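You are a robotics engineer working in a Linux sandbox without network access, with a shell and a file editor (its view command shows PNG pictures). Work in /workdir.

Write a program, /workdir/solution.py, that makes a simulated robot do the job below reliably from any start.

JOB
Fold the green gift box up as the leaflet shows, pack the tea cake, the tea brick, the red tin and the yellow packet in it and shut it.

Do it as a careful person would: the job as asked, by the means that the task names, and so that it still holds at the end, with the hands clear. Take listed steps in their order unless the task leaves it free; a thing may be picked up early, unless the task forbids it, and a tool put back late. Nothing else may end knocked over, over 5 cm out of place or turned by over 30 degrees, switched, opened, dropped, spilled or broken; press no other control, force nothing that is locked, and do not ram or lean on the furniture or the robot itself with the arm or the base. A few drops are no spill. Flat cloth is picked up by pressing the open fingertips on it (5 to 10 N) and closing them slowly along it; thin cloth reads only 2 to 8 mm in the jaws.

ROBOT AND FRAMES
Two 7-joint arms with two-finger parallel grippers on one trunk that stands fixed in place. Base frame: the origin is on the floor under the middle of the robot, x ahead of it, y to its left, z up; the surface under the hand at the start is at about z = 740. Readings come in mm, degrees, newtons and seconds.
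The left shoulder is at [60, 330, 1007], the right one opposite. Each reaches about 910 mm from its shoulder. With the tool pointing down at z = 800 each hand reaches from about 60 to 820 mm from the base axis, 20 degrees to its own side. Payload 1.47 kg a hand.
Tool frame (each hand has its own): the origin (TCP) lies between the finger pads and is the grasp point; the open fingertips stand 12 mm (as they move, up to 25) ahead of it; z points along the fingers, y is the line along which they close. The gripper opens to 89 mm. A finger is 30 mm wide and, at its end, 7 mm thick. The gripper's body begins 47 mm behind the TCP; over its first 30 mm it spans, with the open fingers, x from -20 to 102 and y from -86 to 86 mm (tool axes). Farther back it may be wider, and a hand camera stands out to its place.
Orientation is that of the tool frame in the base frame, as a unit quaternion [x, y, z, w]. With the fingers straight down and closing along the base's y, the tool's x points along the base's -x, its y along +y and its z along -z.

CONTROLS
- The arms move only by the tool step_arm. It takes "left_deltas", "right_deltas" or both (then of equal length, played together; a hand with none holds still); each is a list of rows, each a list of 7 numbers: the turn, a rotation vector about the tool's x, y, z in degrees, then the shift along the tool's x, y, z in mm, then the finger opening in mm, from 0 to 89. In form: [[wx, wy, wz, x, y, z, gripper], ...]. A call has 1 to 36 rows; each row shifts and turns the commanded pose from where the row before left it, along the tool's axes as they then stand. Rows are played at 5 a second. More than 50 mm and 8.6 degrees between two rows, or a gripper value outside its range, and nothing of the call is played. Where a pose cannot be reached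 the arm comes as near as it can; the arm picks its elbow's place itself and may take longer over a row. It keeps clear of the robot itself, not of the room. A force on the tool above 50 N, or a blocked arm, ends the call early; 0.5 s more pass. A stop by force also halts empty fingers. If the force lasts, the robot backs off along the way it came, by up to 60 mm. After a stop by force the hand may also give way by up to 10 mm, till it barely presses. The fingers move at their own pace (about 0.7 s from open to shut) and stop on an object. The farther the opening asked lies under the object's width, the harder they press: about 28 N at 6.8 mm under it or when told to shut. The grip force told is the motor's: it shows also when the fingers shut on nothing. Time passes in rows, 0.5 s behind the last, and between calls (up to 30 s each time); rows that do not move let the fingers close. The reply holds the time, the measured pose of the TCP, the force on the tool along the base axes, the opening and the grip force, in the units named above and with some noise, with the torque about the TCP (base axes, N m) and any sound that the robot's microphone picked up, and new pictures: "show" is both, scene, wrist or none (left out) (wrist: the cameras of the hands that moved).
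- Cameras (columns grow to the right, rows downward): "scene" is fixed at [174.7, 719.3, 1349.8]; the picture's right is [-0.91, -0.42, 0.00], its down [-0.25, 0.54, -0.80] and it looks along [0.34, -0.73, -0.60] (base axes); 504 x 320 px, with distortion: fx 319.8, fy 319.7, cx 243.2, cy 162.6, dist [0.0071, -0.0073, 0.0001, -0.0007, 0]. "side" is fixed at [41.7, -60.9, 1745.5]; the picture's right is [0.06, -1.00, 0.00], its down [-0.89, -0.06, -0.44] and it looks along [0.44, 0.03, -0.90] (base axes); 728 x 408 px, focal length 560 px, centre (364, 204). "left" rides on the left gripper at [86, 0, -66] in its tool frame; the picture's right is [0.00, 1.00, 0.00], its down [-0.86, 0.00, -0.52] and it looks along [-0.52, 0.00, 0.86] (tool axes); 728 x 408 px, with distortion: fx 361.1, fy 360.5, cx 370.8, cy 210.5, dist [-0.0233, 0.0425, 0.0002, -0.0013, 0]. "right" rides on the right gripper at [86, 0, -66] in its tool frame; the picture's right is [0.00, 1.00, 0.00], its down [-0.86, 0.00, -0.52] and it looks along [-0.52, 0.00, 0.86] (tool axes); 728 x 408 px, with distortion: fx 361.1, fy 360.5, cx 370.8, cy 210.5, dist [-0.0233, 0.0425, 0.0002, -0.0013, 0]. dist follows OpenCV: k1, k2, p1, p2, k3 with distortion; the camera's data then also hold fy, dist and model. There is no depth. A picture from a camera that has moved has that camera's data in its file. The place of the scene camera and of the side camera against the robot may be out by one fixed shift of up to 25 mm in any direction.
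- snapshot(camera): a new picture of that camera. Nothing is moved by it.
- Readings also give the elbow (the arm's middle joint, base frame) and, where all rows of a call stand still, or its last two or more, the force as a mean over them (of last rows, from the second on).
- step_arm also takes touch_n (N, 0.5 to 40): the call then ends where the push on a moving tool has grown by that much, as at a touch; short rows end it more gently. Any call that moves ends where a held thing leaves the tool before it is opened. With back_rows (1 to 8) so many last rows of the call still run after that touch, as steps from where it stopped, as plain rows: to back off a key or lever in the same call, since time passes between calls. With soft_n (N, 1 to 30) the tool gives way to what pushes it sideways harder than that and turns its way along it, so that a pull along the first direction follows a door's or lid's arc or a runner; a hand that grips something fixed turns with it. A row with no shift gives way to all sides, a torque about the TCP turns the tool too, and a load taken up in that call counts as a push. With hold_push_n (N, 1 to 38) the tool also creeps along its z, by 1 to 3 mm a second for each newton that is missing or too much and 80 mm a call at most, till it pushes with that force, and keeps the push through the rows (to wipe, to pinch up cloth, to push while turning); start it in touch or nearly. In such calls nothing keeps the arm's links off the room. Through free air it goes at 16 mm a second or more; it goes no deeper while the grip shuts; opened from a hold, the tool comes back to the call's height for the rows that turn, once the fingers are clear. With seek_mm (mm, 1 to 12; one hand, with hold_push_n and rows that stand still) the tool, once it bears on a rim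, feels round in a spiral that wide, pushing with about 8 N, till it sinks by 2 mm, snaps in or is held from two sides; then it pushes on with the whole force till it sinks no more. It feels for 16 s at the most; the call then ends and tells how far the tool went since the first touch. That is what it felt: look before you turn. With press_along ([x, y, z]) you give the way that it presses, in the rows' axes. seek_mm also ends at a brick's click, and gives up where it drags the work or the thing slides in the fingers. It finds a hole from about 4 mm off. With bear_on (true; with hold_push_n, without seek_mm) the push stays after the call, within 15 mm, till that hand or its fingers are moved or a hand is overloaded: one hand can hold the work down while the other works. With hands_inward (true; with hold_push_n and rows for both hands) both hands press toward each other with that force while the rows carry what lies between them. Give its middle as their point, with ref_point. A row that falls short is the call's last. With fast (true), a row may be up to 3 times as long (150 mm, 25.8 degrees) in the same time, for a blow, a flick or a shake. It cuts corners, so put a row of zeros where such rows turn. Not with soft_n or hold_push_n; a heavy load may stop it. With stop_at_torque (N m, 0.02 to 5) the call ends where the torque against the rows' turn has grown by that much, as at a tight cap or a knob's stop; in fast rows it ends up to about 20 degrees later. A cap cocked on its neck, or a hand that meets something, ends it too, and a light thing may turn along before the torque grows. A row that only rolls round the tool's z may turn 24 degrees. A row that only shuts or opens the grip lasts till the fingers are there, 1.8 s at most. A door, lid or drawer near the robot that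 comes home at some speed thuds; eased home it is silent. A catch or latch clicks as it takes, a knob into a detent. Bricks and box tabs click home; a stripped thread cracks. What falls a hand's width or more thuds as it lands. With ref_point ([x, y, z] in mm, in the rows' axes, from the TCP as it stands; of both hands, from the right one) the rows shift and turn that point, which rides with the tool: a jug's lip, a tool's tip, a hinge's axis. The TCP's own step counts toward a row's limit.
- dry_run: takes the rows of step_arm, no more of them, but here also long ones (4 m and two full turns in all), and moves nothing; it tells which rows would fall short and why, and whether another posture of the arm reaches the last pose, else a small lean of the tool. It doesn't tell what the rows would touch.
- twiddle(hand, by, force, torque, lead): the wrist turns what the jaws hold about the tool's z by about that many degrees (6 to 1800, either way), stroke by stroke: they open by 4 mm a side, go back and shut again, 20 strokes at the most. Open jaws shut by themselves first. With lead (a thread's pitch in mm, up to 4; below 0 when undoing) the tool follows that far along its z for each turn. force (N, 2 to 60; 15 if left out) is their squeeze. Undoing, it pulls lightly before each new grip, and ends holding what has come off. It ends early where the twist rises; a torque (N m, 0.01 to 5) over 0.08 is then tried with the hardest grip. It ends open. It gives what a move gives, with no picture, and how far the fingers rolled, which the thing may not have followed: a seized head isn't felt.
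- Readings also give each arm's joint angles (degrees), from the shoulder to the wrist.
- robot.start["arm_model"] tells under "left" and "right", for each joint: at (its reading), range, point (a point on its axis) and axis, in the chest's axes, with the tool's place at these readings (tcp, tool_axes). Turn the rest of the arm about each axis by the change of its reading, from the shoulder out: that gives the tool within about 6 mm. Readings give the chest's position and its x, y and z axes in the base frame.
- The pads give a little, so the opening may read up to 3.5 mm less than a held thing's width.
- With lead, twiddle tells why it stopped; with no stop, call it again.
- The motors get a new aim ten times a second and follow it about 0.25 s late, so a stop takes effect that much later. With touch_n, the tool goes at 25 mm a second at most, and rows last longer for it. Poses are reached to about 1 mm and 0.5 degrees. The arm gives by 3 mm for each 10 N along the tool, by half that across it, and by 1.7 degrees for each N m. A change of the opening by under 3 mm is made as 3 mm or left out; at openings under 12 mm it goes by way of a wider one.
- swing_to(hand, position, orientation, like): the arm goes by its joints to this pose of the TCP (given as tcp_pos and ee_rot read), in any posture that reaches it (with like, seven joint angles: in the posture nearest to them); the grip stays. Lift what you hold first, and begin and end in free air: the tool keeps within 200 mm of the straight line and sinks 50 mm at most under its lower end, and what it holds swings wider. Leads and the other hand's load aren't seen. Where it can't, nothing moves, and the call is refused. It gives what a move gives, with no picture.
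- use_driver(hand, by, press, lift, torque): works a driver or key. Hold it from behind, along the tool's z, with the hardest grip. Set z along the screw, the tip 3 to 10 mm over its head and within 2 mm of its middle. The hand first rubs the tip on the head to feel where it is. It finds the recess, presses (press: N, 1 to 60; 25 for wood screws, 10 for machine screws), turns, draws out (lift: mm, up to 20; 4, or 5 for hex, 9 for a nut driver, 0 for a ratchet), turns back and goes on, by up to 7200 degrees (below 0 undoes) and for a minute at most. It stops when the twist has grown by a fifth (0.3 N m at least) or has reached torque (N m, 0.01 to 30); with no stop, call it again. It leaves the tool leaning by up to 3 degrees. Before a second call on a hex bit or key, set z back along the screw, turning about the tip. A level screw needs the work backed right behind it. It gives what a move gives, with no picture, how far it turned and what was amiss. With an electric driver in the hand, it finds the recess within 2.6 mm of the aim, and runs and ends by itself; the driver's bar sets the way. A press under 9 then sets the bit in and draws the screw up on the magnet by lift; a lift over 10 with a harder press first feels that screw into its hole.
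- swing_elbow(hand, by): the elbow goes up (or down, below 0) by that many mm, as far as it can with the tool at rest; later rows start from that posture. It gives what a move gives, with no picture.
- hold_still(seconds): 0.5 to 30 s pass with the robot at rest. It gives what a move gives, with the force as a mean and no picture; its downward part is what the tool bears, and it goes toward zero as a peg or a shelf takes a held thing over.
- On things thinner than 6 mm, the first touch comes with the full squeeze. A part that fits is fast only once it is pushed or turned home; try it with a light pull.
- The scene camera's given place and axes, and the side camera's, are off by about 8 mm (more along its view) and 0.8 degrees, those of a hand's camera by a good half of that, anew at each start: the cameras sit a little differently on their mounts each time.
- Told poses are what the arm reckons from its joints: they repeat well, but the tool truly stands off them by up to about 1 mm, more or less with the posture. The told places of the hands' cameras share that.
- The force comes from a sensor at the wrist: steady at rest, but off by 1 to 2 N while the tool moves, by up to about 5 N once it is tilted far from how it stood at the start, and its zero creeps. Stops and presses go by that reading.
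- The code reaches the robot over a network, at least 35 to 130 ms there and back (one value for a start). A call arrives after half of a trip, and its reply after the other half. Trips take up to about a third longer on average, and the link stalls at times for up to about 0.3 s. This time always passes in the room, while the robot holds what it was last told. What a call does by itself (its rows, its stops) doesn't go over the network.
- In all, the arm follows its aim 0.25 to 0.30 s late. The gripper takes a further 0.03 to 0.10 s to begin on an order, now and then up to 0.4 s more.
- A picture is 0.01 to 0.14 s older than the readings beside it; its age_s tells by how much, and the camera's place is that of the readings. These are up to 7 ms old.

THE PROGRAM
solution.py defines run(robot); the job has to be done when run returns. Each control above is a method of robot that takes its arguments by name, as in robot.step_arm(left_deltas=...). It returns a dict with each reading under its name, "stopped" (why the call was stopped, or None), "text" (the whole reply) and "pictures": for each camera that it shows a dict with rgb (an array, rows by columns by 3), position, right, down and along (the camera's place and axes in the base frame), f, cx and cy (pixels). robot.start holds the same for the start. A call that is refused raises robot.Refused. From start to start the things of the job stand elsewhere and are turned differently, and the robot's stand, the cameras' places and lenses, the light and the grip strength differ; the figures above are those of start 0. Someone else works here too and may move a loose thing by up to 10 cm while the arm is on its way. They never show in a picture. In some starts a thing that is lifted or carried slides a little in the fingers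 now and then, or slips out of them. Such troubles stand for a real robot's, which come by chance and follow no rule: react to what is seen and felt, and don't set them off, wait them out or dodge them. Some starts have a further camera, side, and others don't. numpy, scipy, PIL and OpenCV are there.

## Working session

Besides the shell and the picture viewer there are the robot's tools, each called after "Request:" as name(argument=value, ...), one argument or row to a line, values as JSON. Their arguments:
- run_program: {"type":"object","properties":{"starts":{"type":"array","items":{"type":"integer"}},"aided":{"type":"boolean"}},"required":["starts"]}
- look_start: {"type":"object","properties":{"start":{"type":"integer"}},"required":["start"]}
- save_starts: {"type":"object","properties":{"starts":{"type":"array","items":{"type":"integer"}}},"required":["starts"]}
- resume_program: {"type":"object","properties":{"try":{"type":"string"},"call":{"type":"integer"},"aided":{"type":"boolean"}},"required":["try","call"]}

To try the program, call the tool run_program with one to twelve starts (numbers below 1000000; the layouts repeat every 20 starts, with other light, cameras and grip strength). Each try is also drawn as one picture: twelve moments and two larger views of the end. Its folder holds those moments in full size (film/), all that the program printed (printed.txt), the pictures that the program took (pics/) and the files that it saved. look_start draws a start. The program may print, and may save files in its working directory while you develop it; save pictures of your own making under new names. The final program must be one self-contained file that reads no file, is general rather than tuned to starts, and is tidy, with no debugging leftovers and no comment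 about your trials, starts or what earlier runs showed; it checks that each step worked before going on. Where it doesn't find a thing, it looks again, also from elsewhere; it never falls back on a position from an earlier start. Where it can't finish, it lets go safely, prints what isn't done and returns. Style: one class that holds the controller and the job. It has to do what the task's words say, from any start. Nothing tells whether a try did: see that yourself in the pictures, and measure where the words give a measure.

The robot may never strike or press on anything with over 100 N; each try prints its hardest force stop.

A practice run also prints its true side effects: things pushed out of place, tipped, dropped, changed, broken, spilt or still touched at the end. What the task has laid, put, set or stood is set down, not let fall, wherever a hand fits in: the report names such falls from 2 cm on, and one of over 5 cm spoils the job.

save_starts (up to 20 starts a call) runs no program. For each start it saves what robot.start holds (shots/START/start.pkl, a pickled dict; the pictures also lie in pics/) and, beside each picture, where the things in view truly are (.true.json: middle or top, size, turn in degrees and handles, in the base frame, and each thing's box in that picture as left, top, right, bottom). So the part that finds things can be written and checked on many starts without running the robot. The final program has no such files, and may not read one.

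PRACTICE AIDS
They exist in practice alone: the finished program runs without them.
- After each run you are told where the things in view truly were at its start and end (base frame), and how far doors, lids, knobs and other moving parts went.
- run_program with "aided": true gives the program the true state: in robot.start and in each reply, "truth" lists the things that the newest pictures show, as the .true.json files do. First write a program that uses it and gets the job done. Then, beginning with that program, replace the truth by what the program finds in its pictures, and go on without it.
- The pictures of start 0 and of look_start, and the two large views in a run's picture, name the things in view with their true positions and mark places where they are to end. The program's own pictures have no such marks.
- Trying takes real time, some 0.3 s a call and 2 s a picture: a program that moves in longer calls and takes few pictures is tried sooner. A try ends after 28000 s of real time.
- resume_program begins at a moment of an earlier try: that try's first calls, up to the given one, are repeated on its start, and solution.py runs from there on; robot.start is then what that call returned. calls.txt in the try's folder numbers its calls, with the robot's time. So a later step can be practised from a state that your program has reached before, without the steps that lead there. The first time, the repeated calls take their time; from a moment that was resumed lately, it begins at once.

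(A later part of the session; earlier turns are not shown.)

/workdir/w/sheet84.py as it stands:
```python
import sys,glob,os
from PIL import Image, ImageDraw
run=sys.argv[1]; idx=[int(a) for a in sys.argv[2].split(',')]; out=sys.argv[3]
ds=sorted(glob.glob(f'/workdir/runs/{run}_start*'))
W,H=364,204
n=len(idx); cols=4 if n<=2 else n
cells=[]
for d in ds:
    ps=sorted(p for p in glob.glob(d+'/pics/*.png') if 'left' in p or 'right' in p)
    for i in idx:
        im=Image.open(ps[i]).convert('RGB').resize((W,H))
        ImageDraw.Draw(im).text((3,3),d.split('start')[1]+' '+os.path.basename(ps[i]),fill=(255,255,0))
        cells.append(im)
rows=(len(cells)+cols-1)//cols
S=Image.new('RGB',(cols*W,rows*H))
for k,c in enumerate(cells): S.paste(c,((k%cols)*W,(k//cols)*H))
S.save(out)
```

```bash
cd /workdir; rm -rf bak/src_092; cp -r src bak/src_092; cp solution.py bak/solution_092.py; python3 w/sheet84.py 092 -6,-2 w/sheet92.png; for s in 092_start317 092_start321 092_start365 084_start227; do echo $s; python3 - <<E
L=[l.split() for l in open('runs/$s/calls.txt') if l.strip()]
h=[i for i,l in enumerate(L) if l[3]=='hold_still'][0]
print(' '.join(f"{l[0]}{ {'step_arm':'a','swing_to':'W','snapshot':'P','hold_still':'H'}[l[3]] }{float(l[1])-float(p[1]):.1f}" for p,l in zip(L[25:h],L[26:h+1])))
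E
done
```

```text
092_start317
27W2.9 28W2.8 29a1.4 30W4.1 31a1.4 32P0.2 33P0.1 34W9.0 35a1.7 36P0.1 37a7.3 38a1.9 39a1.9 40a1.7 41a1.6 42a2.6 43a1.5 44a1.4 45W2.2 46a1.7 47P0.1 48a1.6 49a2.0 50a0.9 51a1.0 52W1.7 53a1.7 54P0.1 55a1.5 56a1.5 57a1.4 58a1.5 59a1.1 60a2.2 61a1.7 62a1.1 63W1.5 64a1.5 65a1.1 66W1.4 67a1.4 68P0.2 69P0.1 70W12.9 71a1.7 72P0.1 73a1.4 74a2.8 75a1.5 76W4.4 77W3.1 78a1.6 79P0.2 80a2.0 81a1.7 82a1.1 83a2.2 84a2.6 85a2.2 86a2.8 87a1.1 88a1.0 89W2.1 90W5.0 91a1.4 92W3.4 93a1.5 94P0.1 95P0.2 96W15.5 97a1.7 98P0.1 99a1.6 100a2.9 101a1.4 102W3.6 103a1.7 104P0.1 105a2.0 106a1.7 107a1.1 108a1.7 109a3.9 110a1.0 111a1.9 112a1.1 113a1.3 114a1.0 115a2.9 116a1.9 117a1.7 118a1.3 119a2.0 120a2.5 121a3.9 122H8.6
092_start321
27W2.7 28W3.5 29a1.4 30W4.4 31a1.4 32P0.2 33P0.2 34W9.9 35a1.7 36P0.1 37a1.6 38a1.7 39a1.4 40W1.6 41a1.7 42P0.2 43a1.6 44a1.5 45a1.8 46a0.9 47a1.7 48a1.9 49a1.1 50W1.6 51a1.4 52a1.2 53W1.7 54a1.6 55P0.1 56P0.2 57W16.9 58W4.9 59a1.7 60P0.2 61a1.7 62a2.9 63a1.3 64W2.6 65a2.5 66P0.1 67a2.0 68a1.7 69a1.1 70a1.5 71a1.3 72a1.3 73a1.6 74a2.4 75a1.9 76a1.1 77W3.4 78a1.4 79a1.2 80W2.7 81W5.8 82a1.5 83P0.1 84P0.2 85W14.1 86a1.7 87P0.1 88a1.7 89a3.1 90a1.5 91W3.3 92a1.7 93P0.1 94a2.0 95a1.7 96a1.1 97a1.5 98a3.9 99a1.1 100a2.4 101a1.1 102a1.3 103a1.1 104a2.9 105a1.9 106a1.7 107a1.8 108a2.6 109a3.8 110H8.7
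092_start365
27W2.2 28W4.2 29a1.5 30W3.7 31a1.4 32P0.1 33P0.1 34W9.9 35a1.6 36P0.1 37a1.4 38a1.6 39W1.5 40a1.6 41P0.0 42a1.8 43a1.6 44a2.2 45a2.4 46a1.7 47a1.0 48W1.6 49a1.4 50a1.0 51W1.4 52a1.4 53P0.1 54P0.1 55W14.5 56a1.6 57P0.1 58a1.5 59a2.9 60a1.4 61W3.2 62a1.6 63P0.1 64a1.9 65a1.6 66a1.6 67a2.5 68a2.2 69a1.8 70a1.1 71a1.1 72W2.6 73W5.3 74a1.4 75W4.2 76a1.4 77P0.1 78P0.1 79W6.6 80a1.7 81P0.0 82a1.5 83a1.6 84W1.4 85a1.6 86P0.1 87a1.4 88a1.6 89a1.5 90a1.6 91a1.7 92a1.0 93W1.4 94a1.4 95a1.0 96W1.4 97a1.4 98P0.1 99P0.1 100W13.3 101a1.6 102P0.1 103a1.5 104a2.6 105a1.4 106W3.0 107a2.4 108P0.1 109a1.9 110a1.6 111a1.6 112a1.2 113a3.9 114a1.0 115a1.8 116a1.0 117a1.2 118a1.1 119a2.9 120a1.8 121a1.6 122a2.0 123a2.4 124a3.8 125H8.6
084_start227
27W3.0 28W3.8 29a1.5 30W4.4 31a1.4 32P0.1 33P0.2 34W15.6 35W4.9 36a1.7 37P0.1 38a1.5 39a2.9 40a1.2 41W2.4 42a2.2 43P0.1 44a1.9 45a1.6 46a1.6 47a1.4 48a1.3 49a1.6 50a3.0 51a1.7 52a1.4 53W2.6 54a1.5 55a1.0 56W3.0 57W5.7 58a1.4 59P0.2 60P0.1 61W18.4 62W5.0 63a1.7 64P0.1 65a1.5 66a2.8 67a1.8 68W3.2 69a1.6 70P0.1 71a1.9 72a1.7 73a1.4 74a1.3 75a1.2 76a3.7 77a1.1 78a1.6 79a1.1 80a1.5 81a1.7 82a1.0 83a2.0 84a1.3 85a1.2 86a3.7 87a1.0 88a1.8 89a1.1 90a1.4 91a1.7 92a2.0 93a1.3 94a1.2 95a3.8 96a1.1 97a2.2 98a1.0 99a1.7 100a1.0 101a2.7 102a1.8 103a1.5 104a2.0 105a2.5 106a3.6 107H8.7
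```

View /workdir/w/sheet92.png

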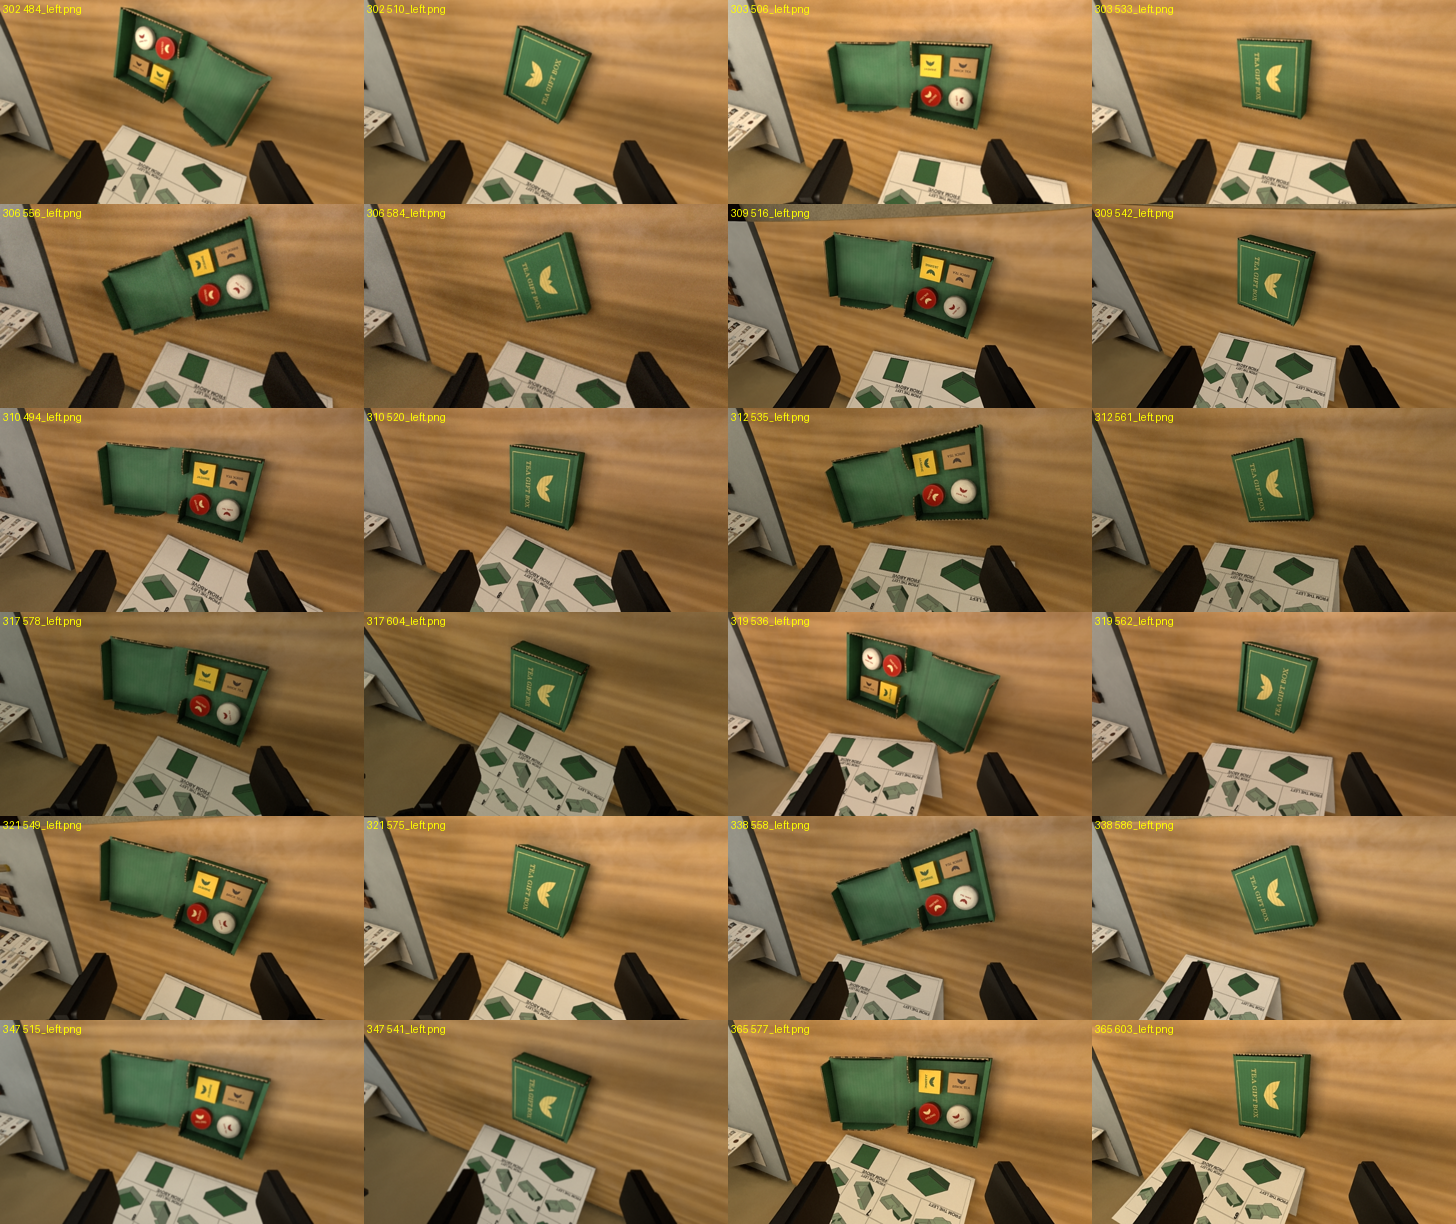

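```bash
cd /workdir && cmp solution.py bak/solution_092.py && echo same && python3 -c "import ast;t=ast.parse(open('solution.py').read());print([ (type(n).__name__, getattr(n,'name','')) for n in t.body if isinstance(n,(ast.ClassDef,)) or getattr(n,'name','')=='run'])" && wc -l solution.py && grep -nE "open\(|truth|pickle|imwrite|\.save\(" solution.py | head
```

```text
same
[('ClassDef', 'Failure'), ('ClassDef', 'GiftBoxJob'), ('FunctionDef', 'run')]
1611 solution.py
```

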